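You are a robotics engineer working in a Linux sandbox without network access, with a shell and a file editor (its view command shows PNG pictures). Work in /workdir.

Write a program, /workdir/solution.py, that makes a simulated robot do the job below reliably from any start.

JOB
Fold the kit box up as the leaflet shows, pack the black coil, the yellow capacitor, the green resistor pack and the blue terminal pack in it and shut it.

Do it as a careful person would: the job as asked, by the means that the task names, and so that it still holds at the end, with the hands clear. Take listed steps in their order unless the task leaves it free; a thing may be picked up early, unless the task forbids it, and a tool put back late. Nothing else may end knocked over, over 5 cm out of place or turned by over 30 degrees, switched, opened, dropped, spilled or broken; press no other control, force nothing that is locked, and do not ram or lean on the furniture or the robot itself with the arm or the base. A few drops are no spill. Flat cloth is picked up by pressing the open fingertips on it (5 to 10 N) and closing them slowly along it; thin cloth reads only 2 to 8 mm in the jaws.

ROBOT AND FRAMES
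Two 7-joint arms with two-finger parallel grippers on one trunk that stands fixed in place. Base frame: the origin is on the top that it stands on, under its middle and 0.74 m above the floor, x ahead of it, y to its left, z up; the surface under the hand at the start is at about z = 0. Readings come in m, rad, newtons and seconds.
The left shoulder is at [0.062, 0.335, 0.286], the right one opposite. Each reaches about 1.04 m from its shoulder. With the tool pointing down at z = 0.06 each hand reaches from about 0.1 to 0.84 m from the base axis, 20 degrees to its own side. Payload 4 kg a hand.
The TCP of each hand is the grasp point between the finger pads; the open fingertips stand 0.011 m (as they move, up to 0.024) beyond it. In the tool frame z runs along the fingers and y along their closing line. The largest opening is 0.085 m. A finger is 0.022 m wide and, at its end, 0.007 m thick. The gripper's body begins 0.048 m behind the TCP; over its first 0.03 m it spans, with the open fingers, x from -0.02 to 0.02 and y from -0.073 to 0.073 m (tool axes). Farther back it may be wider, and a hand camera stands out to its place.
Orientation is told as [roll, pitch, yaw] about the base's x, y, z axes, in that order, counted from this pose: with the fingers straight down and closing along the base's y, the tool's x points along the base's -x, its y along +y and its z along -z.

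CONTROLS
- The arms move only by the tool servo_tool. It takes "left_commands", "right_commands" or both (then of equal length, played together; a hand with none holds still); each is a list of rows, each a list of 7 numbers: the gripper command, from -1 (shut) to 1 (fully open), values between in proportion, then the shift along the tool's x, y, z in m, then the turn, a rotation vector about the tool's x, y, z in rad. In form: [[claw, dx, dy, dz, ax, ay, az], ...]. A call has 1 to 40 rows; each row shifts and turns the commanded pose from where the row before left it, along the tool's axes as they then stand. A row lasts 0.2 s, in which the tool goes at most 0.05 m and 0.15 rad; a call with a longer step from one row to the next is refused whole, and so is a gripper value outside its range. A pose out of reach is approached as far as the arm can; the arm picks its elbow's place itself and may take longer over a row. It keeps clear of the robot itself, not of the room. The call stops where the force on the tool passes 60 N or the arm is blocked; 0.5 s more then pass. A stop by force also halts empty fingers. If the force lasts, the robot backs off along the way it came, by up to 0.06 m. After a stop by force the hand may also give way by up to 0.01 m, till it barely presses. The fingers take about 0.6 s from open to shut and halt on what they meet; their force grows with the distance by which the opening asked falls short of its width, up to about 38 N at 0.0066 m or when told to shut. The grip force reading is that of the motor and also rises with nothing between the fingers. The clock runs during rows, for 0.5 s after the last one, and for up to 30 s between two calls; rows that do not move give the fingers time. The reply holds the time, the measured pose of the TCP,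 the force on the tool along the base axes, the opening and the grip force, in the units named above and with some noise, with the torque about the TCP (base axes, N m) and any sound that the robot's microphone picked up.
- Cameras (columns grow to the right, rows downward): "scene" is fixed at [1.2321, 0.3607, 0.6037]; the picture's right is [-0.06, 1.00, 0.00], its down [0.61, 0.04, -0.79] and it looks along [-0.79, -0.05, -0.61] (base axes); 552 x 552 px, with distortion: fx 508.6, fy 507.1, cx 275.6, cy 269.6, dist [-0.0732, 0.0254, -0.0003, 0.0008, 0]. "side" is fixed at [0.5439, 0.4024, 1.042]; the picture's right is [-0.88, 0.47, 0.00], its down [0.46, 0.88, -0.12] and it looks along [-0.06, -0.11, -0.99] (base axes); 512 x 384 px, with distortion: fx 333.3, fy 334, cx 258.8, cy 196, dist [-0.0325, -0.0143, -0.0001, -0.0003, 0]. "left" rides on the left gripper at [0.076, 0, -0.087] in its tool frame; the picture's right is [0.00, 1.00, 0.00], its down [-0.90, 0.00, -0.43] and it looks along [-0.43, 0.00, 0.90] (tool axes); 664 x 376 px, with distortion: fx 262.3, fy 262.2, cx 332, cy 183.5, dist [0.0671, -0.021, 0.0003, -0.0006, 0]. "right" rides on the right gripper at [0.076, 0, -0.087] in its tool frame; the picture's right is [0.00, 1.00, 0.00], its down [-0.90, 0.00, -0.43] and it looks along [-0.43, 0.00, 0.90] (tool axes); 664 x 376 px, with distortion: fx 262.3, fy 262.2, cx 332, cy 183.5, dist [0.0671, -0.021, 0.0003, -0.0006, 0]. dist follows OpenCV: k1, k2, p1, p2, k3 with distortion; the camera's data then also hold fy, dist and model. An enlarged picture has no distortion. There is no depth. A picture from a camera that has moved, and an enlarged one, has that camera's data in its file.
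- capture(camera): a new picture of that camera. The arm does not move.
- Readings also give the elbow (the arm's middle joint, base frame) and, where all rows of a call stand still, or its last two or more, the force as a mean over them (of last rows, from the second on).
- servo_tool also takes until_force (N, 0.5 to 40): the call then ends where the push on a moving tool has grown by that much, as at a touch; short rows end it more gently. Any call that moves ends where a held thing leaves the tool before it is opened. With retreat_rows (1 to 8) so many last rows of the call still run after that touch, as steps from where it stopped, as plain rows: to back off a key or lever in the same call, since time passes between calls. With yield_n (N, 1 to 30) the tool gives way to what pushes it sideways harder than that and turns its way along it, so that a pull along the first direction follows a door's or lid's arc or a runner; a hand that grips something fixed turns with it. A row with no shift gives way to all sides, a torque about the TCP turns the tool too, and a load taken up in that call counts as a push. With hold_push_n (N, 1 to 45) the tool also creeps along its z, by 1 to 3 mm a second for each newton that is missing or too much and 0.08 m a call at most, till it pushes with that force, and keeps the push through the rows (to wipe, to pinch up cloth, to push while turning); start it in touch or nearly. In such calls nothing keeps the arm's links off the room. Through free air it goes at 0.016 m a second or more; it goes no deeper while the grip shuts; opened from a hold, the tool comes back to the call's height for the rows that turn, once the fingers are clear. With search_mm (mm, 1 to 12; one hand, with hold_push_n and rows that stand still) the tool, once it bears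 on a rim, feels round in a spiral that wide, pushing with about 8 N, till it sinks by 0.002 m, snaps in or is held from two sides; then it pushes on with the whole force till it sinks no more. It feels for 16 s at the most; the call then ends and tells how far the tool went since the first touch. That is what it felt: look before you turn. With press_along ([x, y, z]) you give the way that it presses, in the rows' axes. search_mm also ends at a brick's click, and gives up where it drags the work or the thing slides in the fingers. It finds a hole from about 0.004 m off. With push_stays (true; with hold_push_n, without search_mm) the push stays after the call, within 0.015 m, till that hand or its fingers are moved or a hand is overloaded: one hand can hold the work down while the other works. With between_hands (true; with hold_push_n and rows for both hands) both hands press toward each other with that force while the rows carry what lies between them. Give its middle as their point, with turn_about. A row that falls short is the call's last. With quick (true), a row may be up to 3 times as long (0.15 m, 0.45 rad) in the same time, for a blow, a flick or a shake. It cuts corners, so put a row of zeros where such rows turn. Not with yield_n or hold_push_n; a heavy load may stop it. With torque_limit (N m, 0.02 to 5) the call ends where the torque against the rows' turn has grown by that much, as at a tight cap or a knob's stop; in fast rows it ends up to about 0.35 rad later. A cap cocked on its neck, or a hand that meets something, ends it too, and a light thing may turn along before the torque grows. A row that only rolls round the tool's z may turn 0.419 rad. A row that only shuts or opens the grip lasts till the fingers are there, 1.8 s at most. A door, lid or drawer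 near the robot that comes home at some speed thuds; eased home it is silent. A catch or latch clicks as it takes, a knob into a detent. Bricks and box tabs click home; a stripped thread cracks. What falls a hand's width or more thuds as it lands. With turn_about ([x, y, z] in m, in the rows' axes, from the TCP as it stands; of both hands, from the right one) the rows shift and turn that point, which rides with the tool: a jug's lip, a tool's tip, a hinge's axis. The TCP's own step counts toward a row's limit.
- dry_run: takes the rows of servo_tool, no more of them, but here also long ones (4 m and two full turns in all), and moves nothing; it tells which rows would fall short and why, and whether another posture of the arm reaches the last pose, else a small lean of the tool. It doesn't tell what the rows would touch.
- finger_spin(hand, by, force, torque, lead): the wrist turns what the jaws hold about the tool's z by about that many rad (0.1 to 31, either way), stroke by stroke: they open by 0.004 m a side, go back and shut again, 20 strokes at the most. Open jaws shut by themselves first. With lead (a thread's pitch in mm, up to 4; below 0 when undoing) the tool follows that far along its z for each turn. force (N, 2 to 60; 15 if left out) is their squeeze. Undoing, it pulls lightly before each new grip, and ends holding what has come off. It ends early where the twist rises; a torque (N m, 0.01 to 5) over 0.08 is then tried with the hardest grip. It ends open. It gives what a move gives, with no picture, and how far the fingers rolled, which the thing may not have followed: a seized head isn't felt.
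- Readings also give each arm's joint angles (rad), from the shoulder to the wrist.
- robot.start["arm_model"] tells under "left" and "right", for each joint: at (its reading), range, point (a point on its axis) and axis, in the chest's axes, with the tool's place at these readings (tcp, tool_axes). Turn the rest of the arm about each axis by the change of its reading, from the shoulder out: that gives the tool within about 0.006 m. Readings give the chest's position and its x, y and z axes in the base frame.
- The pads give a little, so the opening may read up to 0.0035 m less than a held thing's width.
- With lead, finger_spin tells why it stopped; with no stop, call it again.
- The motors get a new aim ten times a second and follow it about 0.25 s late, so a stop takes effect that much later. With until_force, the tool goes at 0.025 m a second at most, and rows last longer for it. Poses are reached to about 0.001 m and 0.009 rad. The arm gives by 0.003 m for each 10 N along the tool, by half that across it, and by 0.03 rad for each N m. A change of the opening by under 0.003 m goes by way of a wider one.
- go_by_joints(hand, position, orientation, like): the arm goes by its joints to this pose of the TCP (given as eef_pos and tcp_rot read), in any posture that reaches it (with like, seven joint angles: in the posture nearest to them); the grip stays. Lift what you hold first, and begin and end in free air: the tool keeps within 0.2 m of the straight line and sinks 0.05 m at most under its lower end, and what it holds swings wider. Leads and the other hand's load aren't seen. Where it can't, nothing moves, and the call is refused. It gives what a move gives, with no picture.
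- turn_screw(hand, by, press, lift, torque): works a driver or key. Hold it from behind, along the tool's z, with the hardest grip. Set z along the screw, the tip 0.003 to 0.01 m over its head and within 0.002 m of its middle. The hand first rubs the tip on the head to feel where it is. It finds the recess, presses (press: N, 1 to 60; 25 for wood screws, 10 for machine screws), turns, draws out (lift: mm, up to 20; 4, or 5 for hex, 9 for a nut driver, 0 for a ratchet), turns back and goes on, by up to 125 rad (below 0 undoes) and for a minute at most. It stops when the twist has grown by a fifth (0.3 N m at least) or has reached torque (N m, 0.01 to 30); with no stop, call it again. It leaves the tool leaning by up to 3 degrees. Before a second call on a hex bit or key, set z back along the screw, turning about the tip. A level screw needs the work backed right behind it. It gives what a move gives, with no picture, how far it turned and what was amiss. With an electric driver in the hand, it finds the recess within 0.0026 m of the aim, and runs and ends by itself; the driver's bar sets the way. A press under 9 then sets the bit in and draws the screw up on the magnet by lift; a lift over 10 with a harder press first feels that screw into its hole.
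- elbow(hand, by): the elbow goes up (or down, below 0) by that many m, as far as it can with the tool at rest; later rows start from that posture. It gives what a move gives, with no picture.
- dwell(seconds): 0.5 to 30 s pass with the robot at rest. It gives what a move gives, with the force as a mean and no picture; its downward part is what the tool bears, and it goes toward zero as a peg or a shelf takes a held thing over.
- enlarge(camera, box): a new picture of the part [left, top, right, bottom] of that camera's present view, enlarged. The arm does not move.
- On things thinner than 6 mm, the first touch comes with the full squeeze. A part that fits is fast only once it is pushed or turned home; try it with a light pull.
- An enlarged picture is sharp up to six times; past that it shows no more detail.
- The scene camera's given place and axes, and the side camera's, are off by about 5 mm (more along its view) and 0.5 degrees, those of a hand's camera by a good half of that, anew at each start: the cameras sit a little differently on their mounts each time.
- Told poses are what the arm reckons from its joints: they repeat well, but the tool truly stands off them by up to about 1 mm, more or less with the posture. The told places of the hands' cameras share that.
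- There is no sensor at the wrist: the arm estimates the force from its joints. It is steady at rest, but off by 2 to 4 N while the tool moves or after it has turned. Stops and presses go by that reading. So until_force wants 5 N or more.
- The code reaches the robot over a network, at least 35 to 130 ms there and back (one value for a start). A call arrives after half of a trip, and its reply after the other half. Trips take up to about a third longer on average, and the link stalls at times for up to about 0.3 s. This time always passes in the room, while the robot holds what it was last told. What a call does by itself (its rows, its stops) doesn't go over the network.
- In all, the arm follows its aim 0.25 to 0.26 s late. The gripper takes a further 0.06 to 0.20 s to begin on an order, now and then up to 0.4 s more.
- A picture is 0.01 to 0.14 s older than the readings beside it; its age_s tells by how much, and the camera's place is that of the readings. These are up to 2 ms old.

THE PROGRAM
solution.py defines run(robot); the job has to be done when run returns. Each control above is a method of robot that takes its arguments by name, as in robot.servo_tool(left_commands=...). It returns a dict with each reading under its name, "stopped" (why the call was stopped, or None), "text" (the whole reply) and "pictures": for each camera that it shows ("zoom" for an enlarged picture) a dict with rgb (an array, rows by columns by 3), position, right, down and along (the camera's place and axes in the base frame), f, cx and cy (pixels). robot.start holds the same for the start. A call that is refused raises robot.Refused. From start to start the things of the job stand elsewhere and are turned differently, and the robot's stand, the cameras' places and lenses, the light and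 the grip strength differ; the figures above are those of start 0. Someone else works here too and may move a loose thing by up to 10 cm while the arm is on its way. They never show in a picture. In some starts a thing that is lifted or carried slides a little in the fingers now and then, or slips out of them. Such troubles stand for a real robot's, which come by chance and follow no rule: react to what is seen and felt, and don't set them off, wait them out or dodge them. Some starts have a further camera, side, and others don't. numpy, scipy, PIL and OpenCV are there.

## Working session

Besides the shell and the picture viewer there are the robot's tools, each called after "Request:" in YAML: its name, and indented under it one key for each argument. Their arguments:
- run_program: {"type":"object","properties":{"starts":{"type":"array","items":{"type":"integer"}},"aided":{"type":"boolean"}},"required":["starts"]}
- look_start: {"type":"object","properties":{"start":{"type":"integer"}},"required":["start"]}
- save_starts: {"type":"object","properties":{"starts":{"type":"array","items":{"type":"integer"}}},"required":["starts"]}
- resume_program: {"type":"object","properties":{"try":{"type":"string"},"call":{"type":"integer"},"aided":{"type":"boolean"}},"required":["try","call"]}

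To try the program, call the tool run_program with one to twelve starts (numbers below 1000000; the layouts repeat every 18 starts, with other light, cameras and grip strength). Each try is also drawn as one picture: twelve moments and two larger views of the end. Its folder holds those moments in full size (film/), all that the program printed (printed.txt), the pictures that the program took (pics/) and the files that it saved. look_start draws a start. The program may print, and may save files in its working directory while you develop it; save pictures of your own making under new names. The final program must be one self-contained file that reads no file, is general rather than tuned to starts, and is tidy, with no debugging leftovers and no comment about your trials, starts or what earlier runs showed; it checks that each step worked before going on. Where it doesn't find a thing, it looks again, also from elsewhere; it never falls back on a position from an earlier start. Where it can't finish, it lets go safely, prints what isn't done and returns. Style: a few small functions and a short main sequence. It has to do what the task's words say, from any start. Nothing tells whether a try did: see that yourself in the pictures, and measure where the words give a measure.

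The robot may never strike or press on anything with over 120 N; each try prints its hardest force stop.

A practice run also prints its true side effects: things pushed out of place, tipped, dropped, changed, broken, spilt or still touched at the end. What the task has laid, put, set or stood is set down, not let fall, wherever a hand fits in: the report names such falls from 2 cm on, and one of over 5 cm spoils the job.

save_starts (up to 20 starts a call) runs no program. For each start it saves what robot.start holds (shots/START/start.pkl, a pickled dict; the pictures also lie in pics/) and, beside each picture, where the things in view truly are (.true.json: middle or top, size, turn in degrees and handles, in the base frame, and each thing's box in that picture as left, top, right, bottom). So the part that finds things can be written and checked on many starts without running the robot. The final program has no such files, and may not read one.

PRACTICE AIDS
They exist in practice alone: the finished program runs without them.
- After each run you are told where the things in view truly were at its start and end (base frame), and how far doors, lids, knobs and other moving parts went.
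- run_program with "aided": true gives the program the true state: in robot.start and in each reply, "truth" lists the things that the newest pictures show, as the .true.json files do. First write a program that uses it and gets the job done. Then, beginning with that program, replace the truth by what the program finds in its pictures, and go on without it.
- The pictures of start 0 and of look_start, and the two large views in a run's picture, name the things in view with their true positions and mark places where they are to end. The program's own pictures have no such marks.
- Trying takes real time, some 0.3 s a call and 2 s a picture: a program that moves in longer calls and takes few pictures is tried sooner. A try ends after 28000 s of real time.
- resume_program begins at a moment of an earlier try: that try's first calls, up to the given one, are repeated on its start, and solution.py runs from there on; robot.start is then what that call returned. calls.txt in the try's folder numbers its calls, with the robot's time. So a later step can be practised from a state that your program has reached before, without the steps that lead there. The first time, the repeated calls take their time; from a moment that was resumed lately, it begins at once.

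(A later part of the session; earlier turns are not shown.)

View /workdir/tmp/scenes0.png

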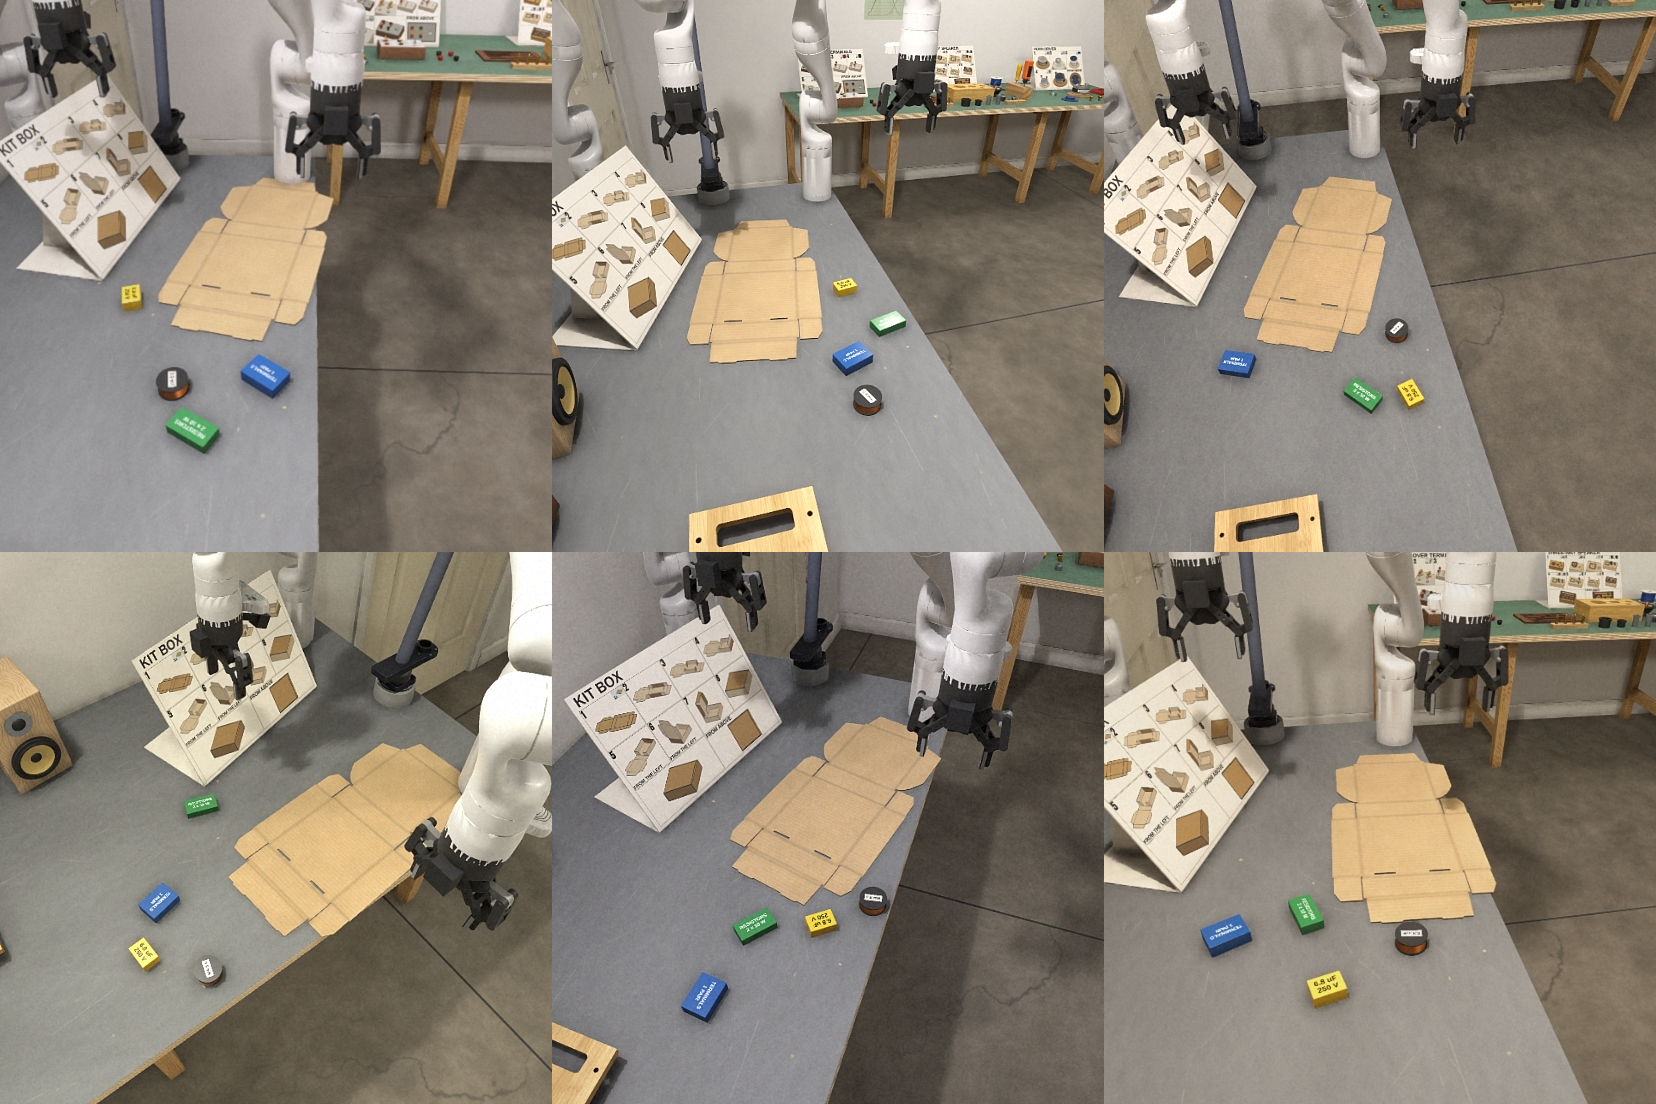

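View /workdir/tmp/scenes1.png

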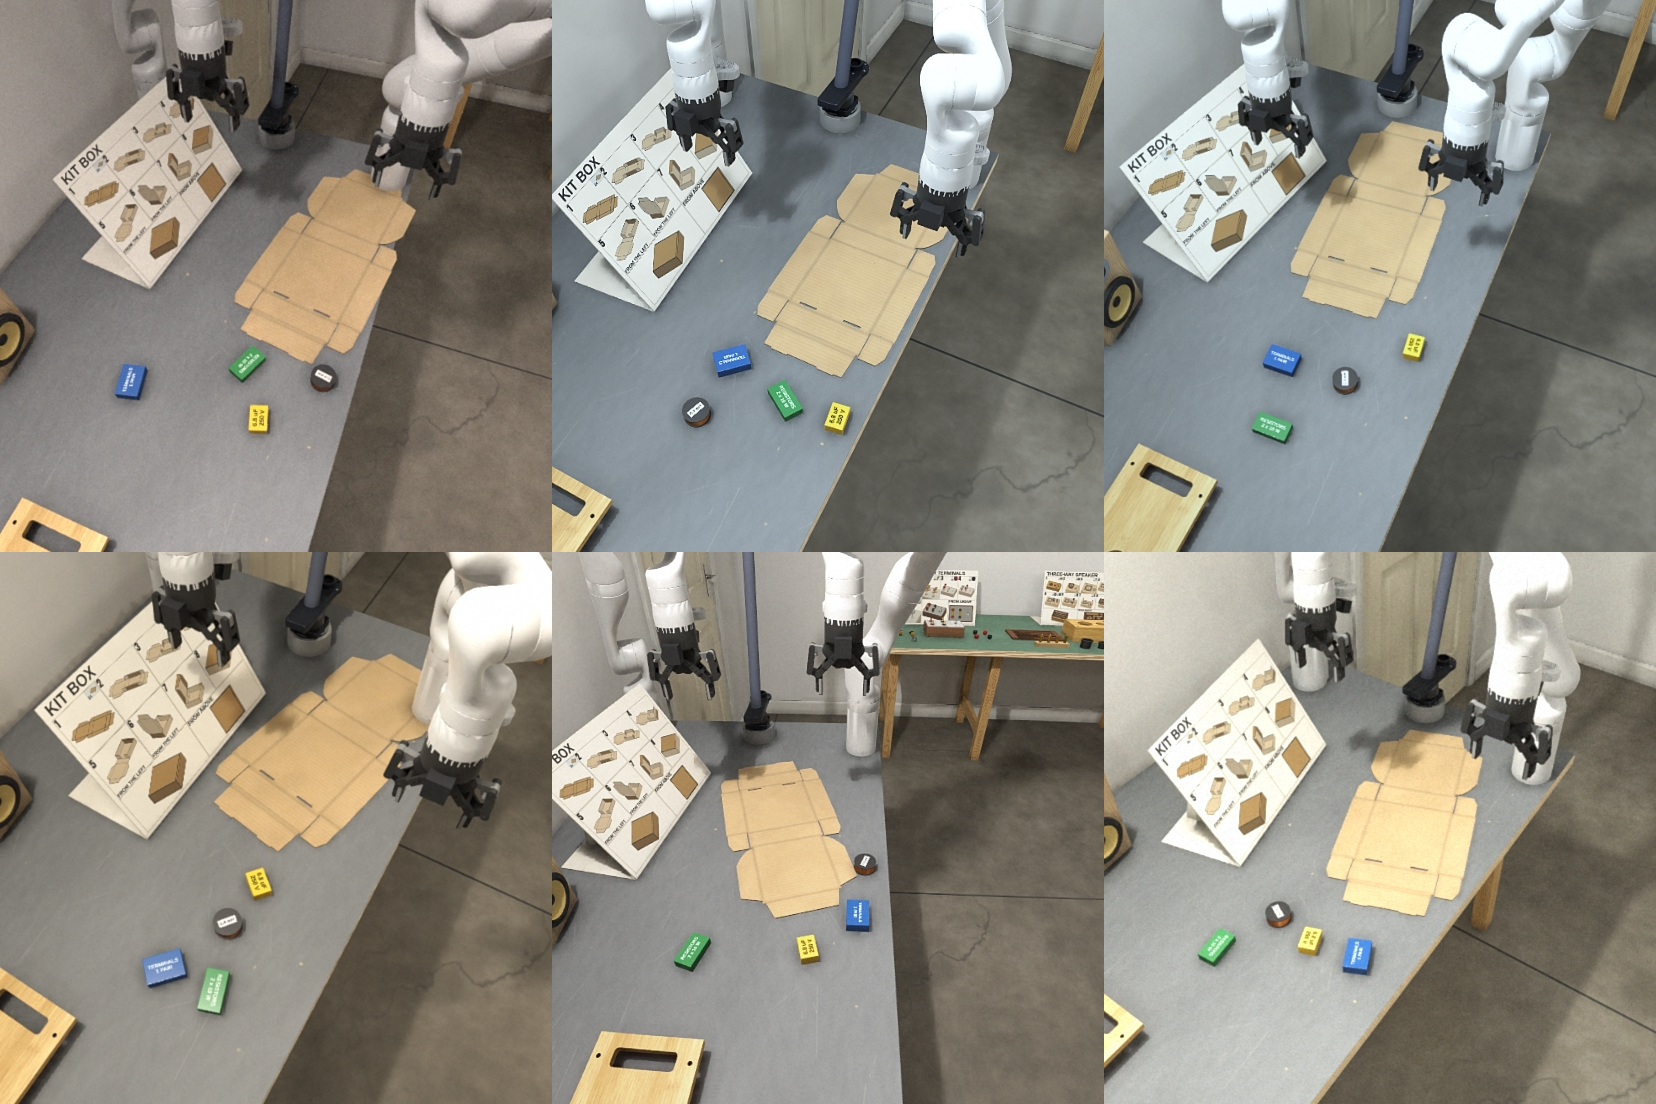

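View /workdir/tmp/scenes2.png

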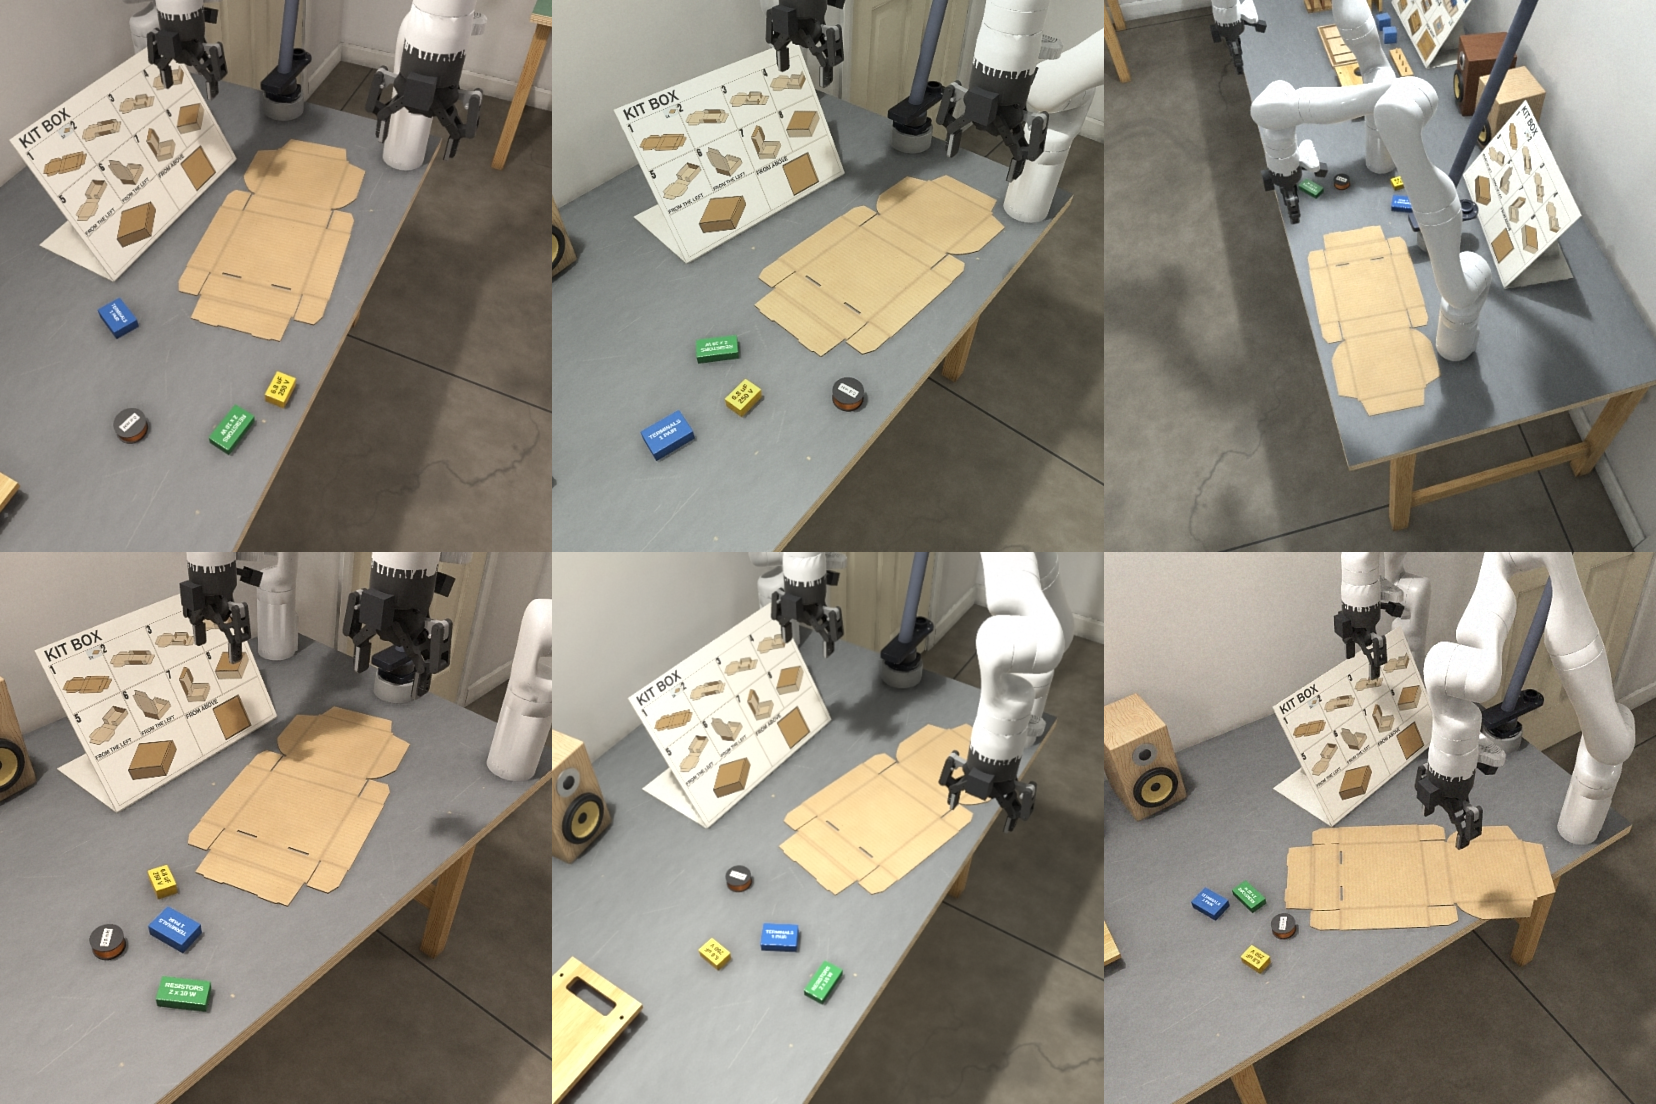

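```bash
cd /workdir; cat > tmp/tab.py <<'E'
import json,pickle,glob,sys
import numpy as np
for s in map(int,sys.argv[1:]):
    T={}
    for f in glob.glob(f'shots/{s}/pics/*.true.json'):
        for t in json.load(open(f))['things']: T[t['name']]=t
    st=pickle.load(open(f'shots/{s}/start.pkl','rb'))
    b=T['kit box']
    print(s,'box',b['centre'][:2],b['size'],b['yaw'],'leaf',T.get('leaflet',{}).get('centre'),T.get('leaflet',{}).get('yaw'),'L',np.round(st['left_eef_pos'],2),'R',np.round(st['right_eef_pos'],2),list(st['pictures']), np.round(st['pictures']['scene']['position'],2))
    print('    ',[(n.split()[0],T[n]['centre'][:2],T[n]['size'],T[n]['yaw']) for n in ['black coil','yellow capacitor','green resistor pack','blue terminal pack']])
    if s in (0,14): print([n for n in T]); print(st['arm_model']['left']['point'][:2],st['arm_model']['right']['point'][:2])
E
python3 tmp/tab.py $(seq 0 17)
```

```text
0 box [0.441, 0.256] [0.173, 0.183, 0.003] 79.0 leaf [0.285, -0.081, 0.133] 171.0 L [0.49 0.4  0.23] R [ 0.37 -0.04  0.33] ['scene', 'right', 'left', 'side'] [1.23 0.36 0.6 ]
     [('black', [0.754, 0.173], [0.048, 0.048, 0.021], 13.0), ('yellow', [0.563, 0.056], [0.046, 0.032, 0.021], 18.0), ('green', [0.832, 0.217], [0.066, 0.036, 0.018], -118.0), ('blue', [0.732, 0.311], [0.062, 0.044, 0.021], -125.0)]
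['kit box', 'black coil', 'kit box inside', 'yellow capacitor', 'green resistor pack', 'blue terminal pack', 'kit box right side', 'kit box right front ear', 'leaflet', 'kit box right back ear', 'kit box front wall', 'kit box wall top', 'kit box back wall', 'kit box inner wall', 'kit box right lid wing', 'kit box left side']
[[0.06, 0.33, -0.1283], [0.0618, 0.3351, 0.0]] [[0.06, -0.33, -0.1283], [0.0633, -0.3342, 0.0]]
1 box [0.549, 0.078] [0.173, 0.183, 0.003] 81.0 leaf [0.438, -0.198, 0.133] 162.0 L [0.48 0.44 0.33] R [ 0.38 -0.02  0.28] ['scene', 'right', 'left', 'side'] [1.31 0.04 0.59]
     [('black', [0.891, 0.221], [0.048, 0.048, 0.021], 21.0), ('yellow', [0.579, 0.272], [0.046, 0.032, 0.021], 99.0), ('green', [0.716, 0.324], [0.066, 0.036, 0.018], -76.0), ('blue', [0.793, 0.225], [0.062, 0.044, 0.021], -70.0)]
2 box [0.536, 0.144] [0.173, 0.183, 0.003] 69.0 leaf [0.354, -0.155, 0.133] 161.0 L [0.47 0.42 0.29] R [ 0.37 -0.05  0.3 ] ['scene', 'right', 'left', 'side'] [1.26 0.16 0.83]
     [('black', [0.73, 0.288], [0.048, 0.048, 0.021], -51.0), ('yellow', [0.875, 0.283], [0.046, 0.032, 0.021], -164.0), ('green', [0.86, 0.196], [0.066, 0.036, 0.018], 43.0), ('blue', [0.75, -0.039], [0.062, 0.044, 0.021], -109.0)]
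3 box [0.424, 0.256] [0.173, 0.183, 0.003] 94.0 leaf [0.366, -0.174, 0.133] -165.0 L [0.49 0.52 0.27] R [ 0.46 -0.04  0.24] ['scene', 'right', 'left', 'side'] [0.85 0.63 0.87]
     [('black', [0.76, 0.326], [0.048, 0.048, 0.021], 74.0), ('yellow', [0.835, 0.236], [0.046, 0.032, 0.021], 94.0), ('green', [0.581, 0.018], [0.066, 0.036, 0.018], 162.0), ('blue', [0.763, 0.163], [0.062, 0.044, 0.021], 13.0)]
4 box [0.482, 0.212] [0.173, 0.183, 0.003] 77.0 leaf [0.403, -0.131, 0.133] 167.0 L [0.52 0.43 0.26] R [ 0.38 -0.01  0.34] ['scene', 'right', 'left', 'side'] [1.18 0.46 0.79]
     [('black', [0.652, 0.359], [0.048, 0.048, 0.021], 101.0), ('yellow', [0.724, 0.289], [0.046, 0.032, 0.021], -51.0), ('green', [0.765, 0.186], [0.066, 0.036, 0.018], 142.0), ('blue', [0.908, 0.165], [0.062, 0.044, 0.021], -5.0)]
5 box [0.507, 0.277] [0.173, 0.183, 0.003] 87.0 leaf [0.362, -0.141, 0.133] 162.0 L [0.49 0.36 0.26] R [ 0.37 -0.04  0.33] ['scene', 'right', 'left', 'side'] [1.28 0.12 0.59]
     [('black', [0.75, 0.239], [0.048, 0.048, 0.021], -98.0), ('yellow', [0.824, 0.111], [0.046, 0.032, 0.021], 104.0), ('green', [0.676, 0.087], [0.066, 0.036, 0.018], 18.0), ('blue', [0.706, -0.032], [0.062, 0.044, 0.021], -65.0)]
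6 box [0.419, 0.249] [0.173, 0.183, 0.003] 81.0 leaf [0.359, -0.157, 0.133] 174.0 L [0.4  0.38 0.29] R [0.38 0.01 0.32] ['scene', 'right', 'left', 'side'] [1.02 0.37 0.85]
     [('black', [0.651, 0.328], [0.048, 0.048, 0.021], -100.0), ('yellow', [0.767, 0.242], [0.046, 0.032, 0.021], -162.0), ('green', [0.672, 0.182], [0.066, 0.036, 0.018], -23.0), ('blue', [0.783, -0.011], [0.062, 0.044, 0.021], -166.0)]
7 box [0.452, 0.237] [0.173, 0.183, 0.003] 89.0 leaf [0.478, -0.181, 0.133] -177.0 L [0.49 0.4  0.26] R [ 0.46 -0.05  0.24] ['scene', 'right', 'left', 'side'] [1.22 0.57 1.1 ]
     [('black', [0.83, 0.121], [0.048, 0.048, 0.021], 162.0), ('yellow', [0.731, 0.347], [0.046, 0.032, 0.021], -172.0), ('green', [0.74, 0.248], [0.066, 0.036, 0.018], 57.0), ('blue', [0.712, 0.123], [0.062, 0.044, 0.021], -46.0)]
8 box [0.416, 0.11] [0.173, 0.183, 0.003] 95.0 leaf [0.444, -0.209, 0.133] 170.0 L [0.45 0.3  0.27] R [ 0.46 -0.07  0.24] ['scene', 'right', 'left', 'side'] [1.26 0.5  1.19]
     [('black', [0.761, 0.21], [0.048, 0.048, 0.021], -153.0), ('yellow', [0.644, 0.302], [0.046, 0.032, 0.021], 7.0), ('green', [0.899, 0.128], [0.066, 0.036, 0.018], 92.0), ('blue', [0.77, 0.08], [0.062, 0.044, 0.021], 93.0)]
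9 box [0.309, 0.172] [0.173, 0.183, 0.003] 78.0 leaf [0.403, -0.103, 0.133] 179.0 L [0.46 0.42 0.23] R [ 0.38 -0.02  0.26] ['scene', 'right', 'left', 'side'] [0.95 0.44 0.89]
     [('black', [0.683, 0.205], [0.048, 0.048, 0.021], 141.0), ('yellow', [0.596, 0.213], [0.046, 0.032, 0.021], 49.0), ('green', [0.788, 0.245], [0.066, 0.036, 0.018], 19.0), ('blue', [0.797, 0.158], [0.062, 0.044, 0.021], 137.0)]
10 box [0.361, 0.112] [0.173, 0.183, 0.003] -72.0 leaf [0.419, -0.223, 0.133] 173.0 L [0.37 0.28 0.32] R [ 0.37 -0.05  0.31] ['scene', 'right', 'left', 'side'] [1.24 0.29 0.69]
     [('black', [0.572, 0.338], [0.048, 0.048, 0.021], 161.0), ('yellow', [0.795, 0.232], [0.046, 0.032, 0.021], -164.0), ('green', [0.812, 0.023], [0.066, 0.036, 0.018], 164.0), ('blue', [0.712, 0.323], [0.062, 0.044, 0.021], 0.0)]
11 box [0.401, 0.199] [0.173, 0.183, 0.003] 111.0 leaf [0.481, -0.17, 0.133] -167.0 L [0.44 0.4  0.34] R [ 0.38 -0.02  0.32] ['scene', 'right', 'left', 'side'] [1.26 0.72 1.06]
     [('black', [0.717, 0.117], [0.048, 0.048, 0.021], 64.0), ('yellow', [0.731, 0.205], [0.046, 0.032, 0.021], 20.0), ('green', [0.837, 0.072], [0.066, 0.036, 0.018], 6.0), ('blue', [0.708, 0.296], [0.062, 0.044, 0.021], -154.0)]
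12 box [0.454, 0.191] [0.173, 0.183, 0.003] 99.0 leaf [0.438, -0.114, 0.133] 176.0 L [0.47 0.42 0.33] R [ 0.38 -0.01  0.26] ['scene', 'right', 'left', 'side'] [1.15 0.55 0.81]
     [('black', [0.88, 0.17], [0.048, 0.048, 0.021], -13.0), ('yellow', [0.726, 0.343], [0.046, 0.032, 0.021], -178.0), ('green', [0.817, 0.308], [0.066, 0.036, 0.018], -8.0), ('blue', [0.723, 0.031], [0.062, 0.044, 0.021], 65.0)]
13 box [0.428, 0.177] [0.173, 0.183, 0.003] 86.0 leaf [0.405, -0.159, 0.133] 173.0 L [0.42 0.35 0.32] R [ 0.38 -0.01  0.32] ['scene', 'right', 'left', 'side'] [1.09 0.6  0.77]
     [('black', [0.666, 0.323], [0.048, 0.048, 0.021], -84.0), ('yellow', [0.771, 0.206], [0.046, 0.032, 0.021], -178.0), ('green', [0.731, 0.107], [0.066, 0.036, 0.018], -41.0), ('blue', [0.886, 0.166], [0.062, 0.044, 0.021], 166.0)]
14 box [0.225, 0.102] [0.173, 0.183, 0.003] -4.0 leaf None None L [ 0.38 -0.01  0.25] R [ 0.42 -0.55  0.29] ['scene', 'right', 'left', 'side'] [0.47 1.11 1.49]
     [('black', [0.195, -0.278], [0.048, 0.048, 0.021], 140.0), ('yellow', [0.032, -0.225], [0.046, 0.032, 0.021], -175.0), ('green', [0.287, -0.277], [0.066, 0.036, 0.018], -53.0), ('blue', [0.049, -0.144], [0.062, 0.044, 0.021], -24.0)]
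['kit box', 'black coil', 'kit box inside', 'yellow capacitor', 'green resistor pack', 'blue terminal pack', 'kit box right front ear', 'kit box right side', 'kit box front wall', 'kit box wall top', 'kit box inner wall', 'kit box right back ear', 'kit box back wall', 'kit box left front ear', 'kit box left side', 'kit box right lid wing']
[[0.06, 0.33, -0.1283], [0.0642, 0.3333, 0.0]] [[0.06, -0.33, -0.1283], [0.0592, -0.3353, 0.0]]
15 box [0.463, 0.136] [0.173, 0.183, 0.003] 111.0 leaf [0.487, -0.188, 0.133] -176.0 L [0.46 0.3  0.33] R [ 0.46 -0.06  0.24] ['scene', 'right', 'left', 'side'] [1.05 0.71 0.72]
     [('black', [0.857, 0.16], [0.048, 0.048, 0.021], -135.0), ('yellow', [0.732, 0.119], [0.046, 0.032, 0.021], 72.0), ('green', [0.829, 0.3], [0.066, 0.036, 0.018], 130.0), ('blue', [0.773, 0.207], [0.062, 0.044, 0.021], -76.0)]
16 box [0.447, 0.194] [0.173, 0.183, 0.003] 76.0 leaf [0.445, -0.163, 0.133] 176.0 L [0.55 0.43 0.25] R [ 0.38 -0.02  0.3 ] ['scene', 'right', 'left', 'side'] [1.29 0.63 1.04]
     [('black', [0.731, 0.055], [0.048, 0.048, 0.021], 102.0), ('yellow', [0.883, 0.121], [0.046, 0.032, 0.021], -98.0), ('green', [0.825, 0.307], [0.066, 0.036, 0.018], -178.0), ('blue', [0.794, 0.195], [0.062, 0.044, 0.021], 120.0)]
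17 box [0.5, 0.187] [0.173, 0.183, 0.003] 58.0 leaf [0.34, -0.135, 0.133] -164.0 L [0.48 0.34 0.28] R [ 0.37 -0.08  0.33] ['scene', 'right', 'left', 'side'] [0.99 0.89 1.1 ]
     [('black', [0.738, 0.192], [0.048, 0.048, 0.021], -125.0), ('yellow', [0.818, 0.229], [0.046, 0.032, 0.021], -68.0), ('green', [0.761, 0.088], [0.066, 0.036, 0.018], -79.0), ('blue', [0.835, 0.062], [0.062, 0.044, 0.021], 114.0)]
```

Request:
look_start:
  start: 14

```text
time: 0.0
left_eef_pos: [0.3761, -0.0051, 0.2549]
left_tcp_rot: [0.002, 0.0, 0.0]
left_contact_force: [0.0, 0.0, 0.0]
left_ft_torque: [0.0, 0.0, 0.0]
left_opening: 0.0851
left_gripper_force: 0.1
left_joint angles: [0.911, 0.403, 0.145, 1.52, -0.059, 1.222, 2.386]
left_elbow: [0.1659, 0.202, 0.6721]
right_eef_pos: [0.4162, -0.551, 0.2899]
right_tcp_rot: [0.0, 0.0, 0.0]
right_contact_force: [0.0, 0.0, 0.0]
right_ft_torque: [0.0, 0.0, 0.0]
right_opening: 0.0851
right_gripper_force: 0.0
right_joint angles: [-0.155, 0.3, 0.543, 1.593, -0.161, 1.292, -2.419]
right_elbow: [0.1848, -0.356, 0.6869]
chest position: [-0.0001, -0.0, 0.2857]
chest axes: [[1.0, -0.0002, 0.0], [0.0002, 1.0, 0.0], [0.0, 0.0, 1.0]]
pictures: runs/002_start14/pics/000_scene.png, runs/002_start14/pics/000_right.png, runs/002_start14/pics/000_left.png, runs/002_start14/pics/000_side.png
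```

```bash
cd /workdir; python3 -c "
from PIL import Image
im=Image.new('RGB',(1328,552+376+200))
d='shots/14/pics/000_'
im.paste(Image.open('runs/002_start14/pics/000_scene.png').resize((752,752)),(0,0));im.paste(Image.open(d+'side.png'),(760,0));im.paste(Image.open(d+'left.png'),(0,752));im.paste(Image.open(d+'right.png'),(664,752))
im.save('tmp/a.png')"
```

```text
(no output)
```

View /workdir/tmp/a.png

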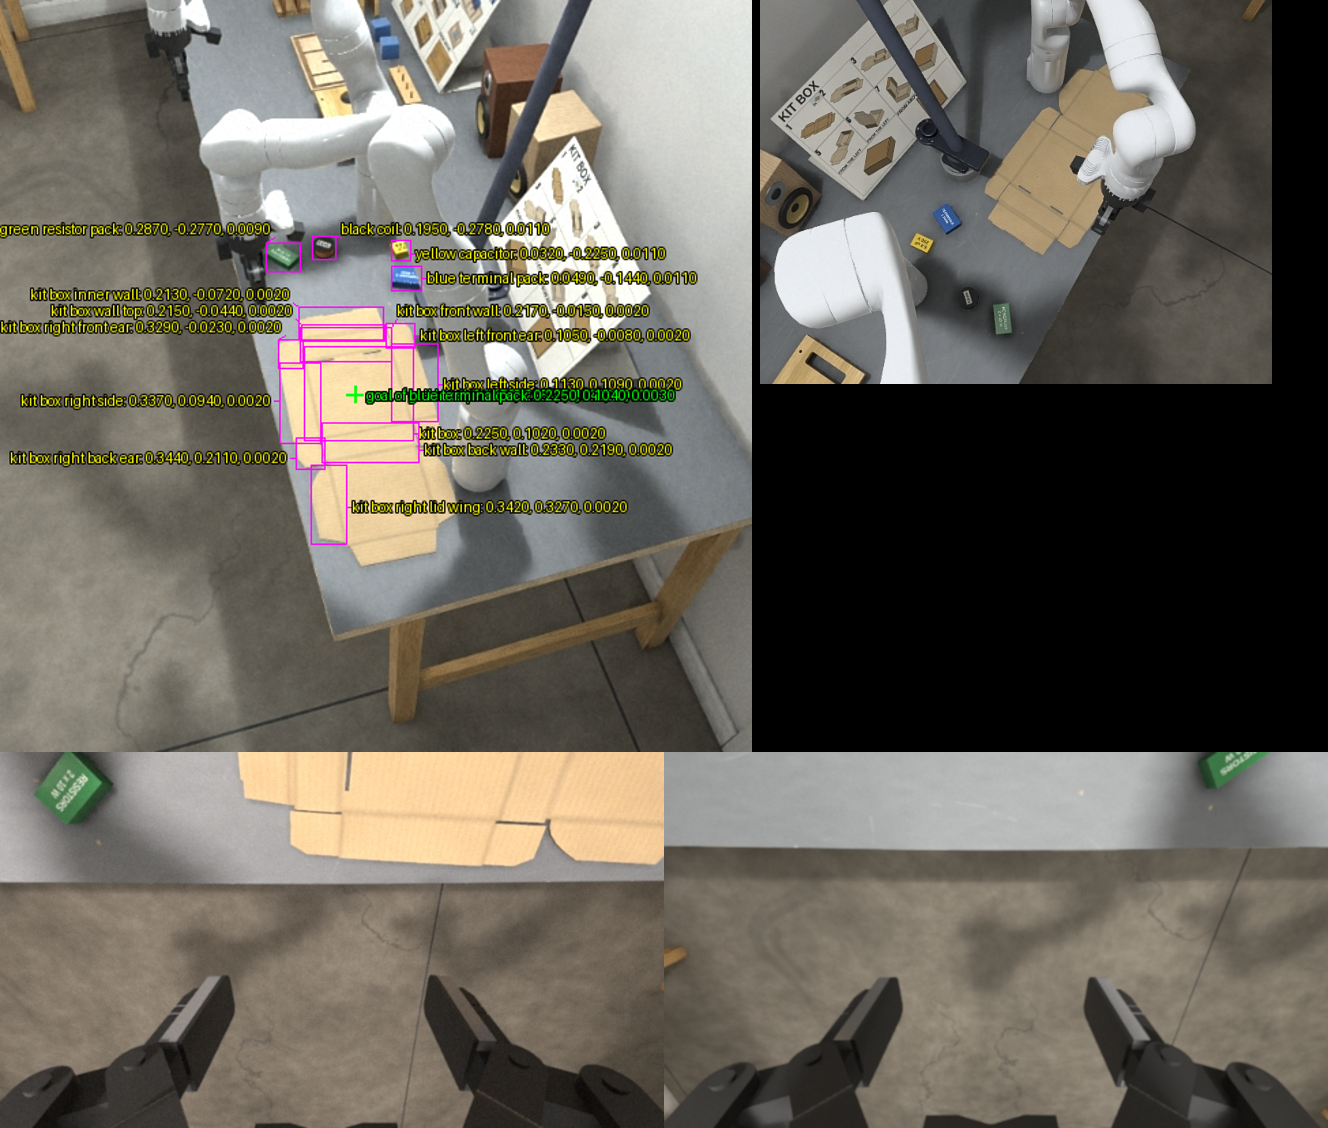

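```bash
cd /workdir; cat > solution.py <<'E'
import json
def run(robot):
    for box in ([55,40,300,270],[70,85,150,165],[120,70,200,150],[165,55,245,135],[205,45,285,125],[90,145,170,225],[135,125,215,205],[175,105,255,185],[210,85,290,165],[130,175,210,255],[195,165,460,365]):
        r=robot.enlarge(camera='scene',box=box)
        print([t['name'] for t in r.get('truth',[])])
    print(r['text']); print({k:v for k,v in r['pictures']['zoom'].items() if k!='rgb'}, r['pictures']['zoom']['rgb'].shape)
    print(json.dumps(robot.start['truth'],indent=0)[:200])
    r=robot.servo_tool(left_commands=[[1,0,0,0,0,0,0]])
    print(r['text'],r.keys(),r['pictures'].keys())
    for t in r['truth']: print(t)
    r=robot.dwell(seconds=0.5)
    print(r['text'],r.keys(),r['pictures'].keys())
    r=robot.dry_run(left_commands=[[1,0.5,0,0,0,0,0],[1,0.5,0,0,0,0,0]])
    print(r)
E
```

```text
(no output)
```

Request:
run_program:
  starts: [13]
  aided: true

```text
start 13: the program ran to its end; ended at 3 s after 14 calls; force stops 0; side effects: none; picture: runs/003_start13/film.png
truly, at the start (base frame, m): kit box middle [0.428, 0.177, 0.002], turned 86.0 degrees; black coil middle [0.666, 0.323, 0.011], turned -84.0 degrees; kit box inside top [0.426, 0.177, 0.003], turned 86.0 degrees; yellow capacitor middle [0.771, 0.206, 0.011], turned -178.0 degrees; green resistor pack middle [0.731, 0.107, 0.009], turned -41.0 degrees; blue terminal pack middle [0.886, 0.166, 0.011], turned 166.0 degrees; leaflet middle [0.405, -0.159, 0.133], turned 173.0 degrees; kit box right side middle [0.437, 0.289, 0.002], turned to 0.0 degrees (shut 90.0, open 0.0); kit box left side middle [0.419, 0.065, 0.002], turned to 0.0 degrees (shut 90.0, open 0.0); kit box right back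 ear middle [0.32, 0.298, 0.002], turned to 0.0 degrees (shut 90.0, open 0.0); kit box left back ear middle [0.303, 0.074, 0.002], turned to 0.0 degrees (shut 90.0, open 0.0); kit box right front ear middle [0.554, 0.28, 0.002], turned to -0.0 degrees (shut 90.0, open 0.0); kit box left front ear middle [0.536, 0.056, 0.002], turned to -0.0 degrees (shut 90.0, open 0.0); kit box back wall middle [0.311, 0.186, 0.002], turned to -0.0 degrees (shut 90.0, open 0.0); kit box left lid wing middle [0.188, 0.093, 0.002], turned to 0.0 degrees (shut 90.0, open 0.0); kit box right lid wing middle [0.204, 0.297, 0.002], turned to 0.0 degrees (shut 90.0, open 0.0)
truly, at the end (base frame, m): kit box middle [0.428, 0.177, 0.002], turned 86.0 degrees; black coil middle [0.666, 0.323, 0.011], turned -84.0 degrees; kit box inside top [0.426, 0.177, 0.003], turned 86.0 degrees; yellow capacitor middle [0.771, 0.206, 0.011], turned -178.0 degrees; green resistor pack middle [0.731, 0.107, 0.009], turned -41.0 degrees; blue terminal pack middle [0.886, 0.166, 0.011], turned 166.0 degrees; leaflet middle [0.405, -0.159, 0.133], turned 173.0 degrees; kit box right side middle [0.437, 0.289, 0.002], turned to 0.0 degrees (shut 90.0, open 0.0); kit box left side middle [0.419, 0.065, 0.002], turned to 0.0 degrees (shut 90.0, open 0.0); kit box right back ear middle [0.32, 0.298, 0.002], turned to 0.0 degrees (shut 90.0, open 0.0); kit box left back ear middle [0.303, 0.074, 0.002], turned to 0.0 degrees (shut 90.0, open 0.0); kit box right front ear middle [0.554, 0.28, 0.002], turned to -0.0 degrees (shut 90.0, open 0.0); kit box left front ear middle [0.536, 0.056, 0.002], turned to -0.0 degrees (shut 90.0, open 0.0); kit box back wall middle [0.311, 0.186, 0.002], turned to -0.0 degrees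 (shut 90.0, open 0.0); kit box left lid wing middle [0.188, 0.093, 0.002], turned to 0.0 degrees (shut 90.0, open 0.0); kit box right lid wing middle [0.204, 0.297, 0.002], turned to 0.0 degrees (shut 90.0, open 0.0)
truly, parts that move: kit box right side turns from 90 (shut) to 0 (open) degrees: 0 at the start, 0 to 0 on the way, 0 at the end; kit box left side turns from 90 (shut) to 0 (open) degrees: 0 at the start, 0 to 0 on the way, 0 at the end; kit box right back ear turns from 90 (shut) to 0 (open) degrees: 0 at the start, 0 to 0 on the way, 0 at the end; kit box left back ear turns from 90 (shut) to 0 (open) degrees: 0 at the start, 0 to 0 on the way, 0 at the end; kit box right front ear turns from 90 (shut) to 0 (open) degrees: -0 at the start, -0 to -0 on the way, -0 at the end; kit box left front ear turns from 90 (shut) to 0 (open) degrees: -0 at the start, -0 to -0 on the way, -0 at the end; kit box back wall turns from 90 (shut) to 0 (open) degrees: -0 at the start, -0 to -0 on the way, -0 at the end; kit box left lid wing turns from 90 (shut) to 0 (open) degrees: 0 at the start, 0 to 0 on the way, 0 at the end
3], 'size': [0.146, 0.146], 'yaw': 86.0}, {'name': 'yellow capacitor', 'centre': [0.771, 0.206, 0.011], 'size': [0.046, 0.032, 0.021], 'yaw': -178.0, 'tilt': 0, 'foot_top_z': [0.0, 0.021]}, {'name': 'green resistor pack', 'centre': [0.731, 0.107, 0.009], 'size': [0.066, 0.036, 0.018], 'yaw': -41.0, 'tilt': 0, 'foot_top_z': [0.0, 0.018]}, {'name': 'blue terminal pack', 'centre': [0.886, 0.166, 0.011], 'size': [0.062, 0.044, 0.021], 'yaw': 166.0, 'tilt': 0, 'foot_top_z': [0.0, 0.021]}, {'name': 'leaflet', 'centre': [0.405, -0.159, 0.133], 'size': [0.42, 0.193, 0.265], 'yaw': 173.0, 'tilt': 0, 'foot_top_z': [0.0, 0.265]}, {'name': 'kit box right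 side', 'centre': [0.437, 0.289, 0.002], 'moves': 'turns', 'axis': [1.0, -0.08, 0.0], 'pivot': [0.435, 0.263, 0.002], 'now': 0.0, 'shut_open': [90.0, 0.0]}, {'name': 'kit box left side', 'centre': [0.419, 0.065, 0.002], 'moves': 'turns', 'axis': [-1.0, 0.08, 0.0], 'pivot': [0.421, 0.091, 0.002], 'now': 0.0, 'shut_open': [90.0, 0.0]}, {'name': 'kit box right back ear', 'centre': [0.32, 0.298, 0.002], 'handles': [[0.298, 0.295, 0.002]], 'moves': 'turns', 'axis': [0.08, 1.0, 0.0], 'pivot': [0.349, 0.296, 0.002], 'now': 0.0, 'shut_open': [90.0, 0.0]}, {'name': 'kit box left back ear', 'centre': [0.303, 0.074, 0.002], 'handles': [[0.282, 0.086, 0.002]], 'moves': 'turns', 'axis': [0.08, 1.0, 0.0], 'pivot': [0.331, 0.072, 0.002], 'now': 0.0, 'shut_open': [90.0, 0.0]}, {'name': 'kit box right front ear', 'centre': [0.554, 0.28, 0.002], 'handles': [[0.576, 0.274, 0.002]], 'moves': 'turns', 'axis': [-0.08, -1.0, 0.0], 'pivot': [0.525, 0.283, 0.002], 'now': -0.0, 'shut_open': [90.0, 0.0]}, {'name': 'kit box left front ear', 'centre': [0.536, 0.056, 0.002], 'handles': [[0.56, 0.065, 0.002]], 'moves': 'turns', 'axis': [-0.08, -1.0, 0.0], 'pivot': [0.507, 0.058, 0.002], 'now': -0.0, 'shut_open': [90.0, 0.0]}, {'name': 'kit box back wall', 'centre': [0.311, 0.186, 0.002], 'moves': 'turns', 'axis': [0.08, 1.0, 0.0], 'pivot': [0.337, 0.184, 0.002], 'now': -0.0, 'shut_open': [90.0, 0.0]}, {'name': 'kit box left lid wing', 'centre': [0.188, 0.093, 0.002], 'handles': [[0.175, 0.079, 0.002]], 'moves': 'turns', 'axis': [-1.0, 0.08, 0.0], 'pivot': [0.193, 0.113, 0.002], 'now': 0.0, 'shut_open': [90.0, 0.0]}, {'name': 'kit box right lid wing', 'centre': [0.204, 0.297, 0.002], 'handles': [[0.193, 0.313, 0.002]], 'moves': 'turns', 'axis': [1.0, -0.08, 0.0], 'pivot': [0.206, 0.277, 0.002], 'now':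 0.0, 'shut_open': [90.0, 0.0]}], 'pictures': {}}
```

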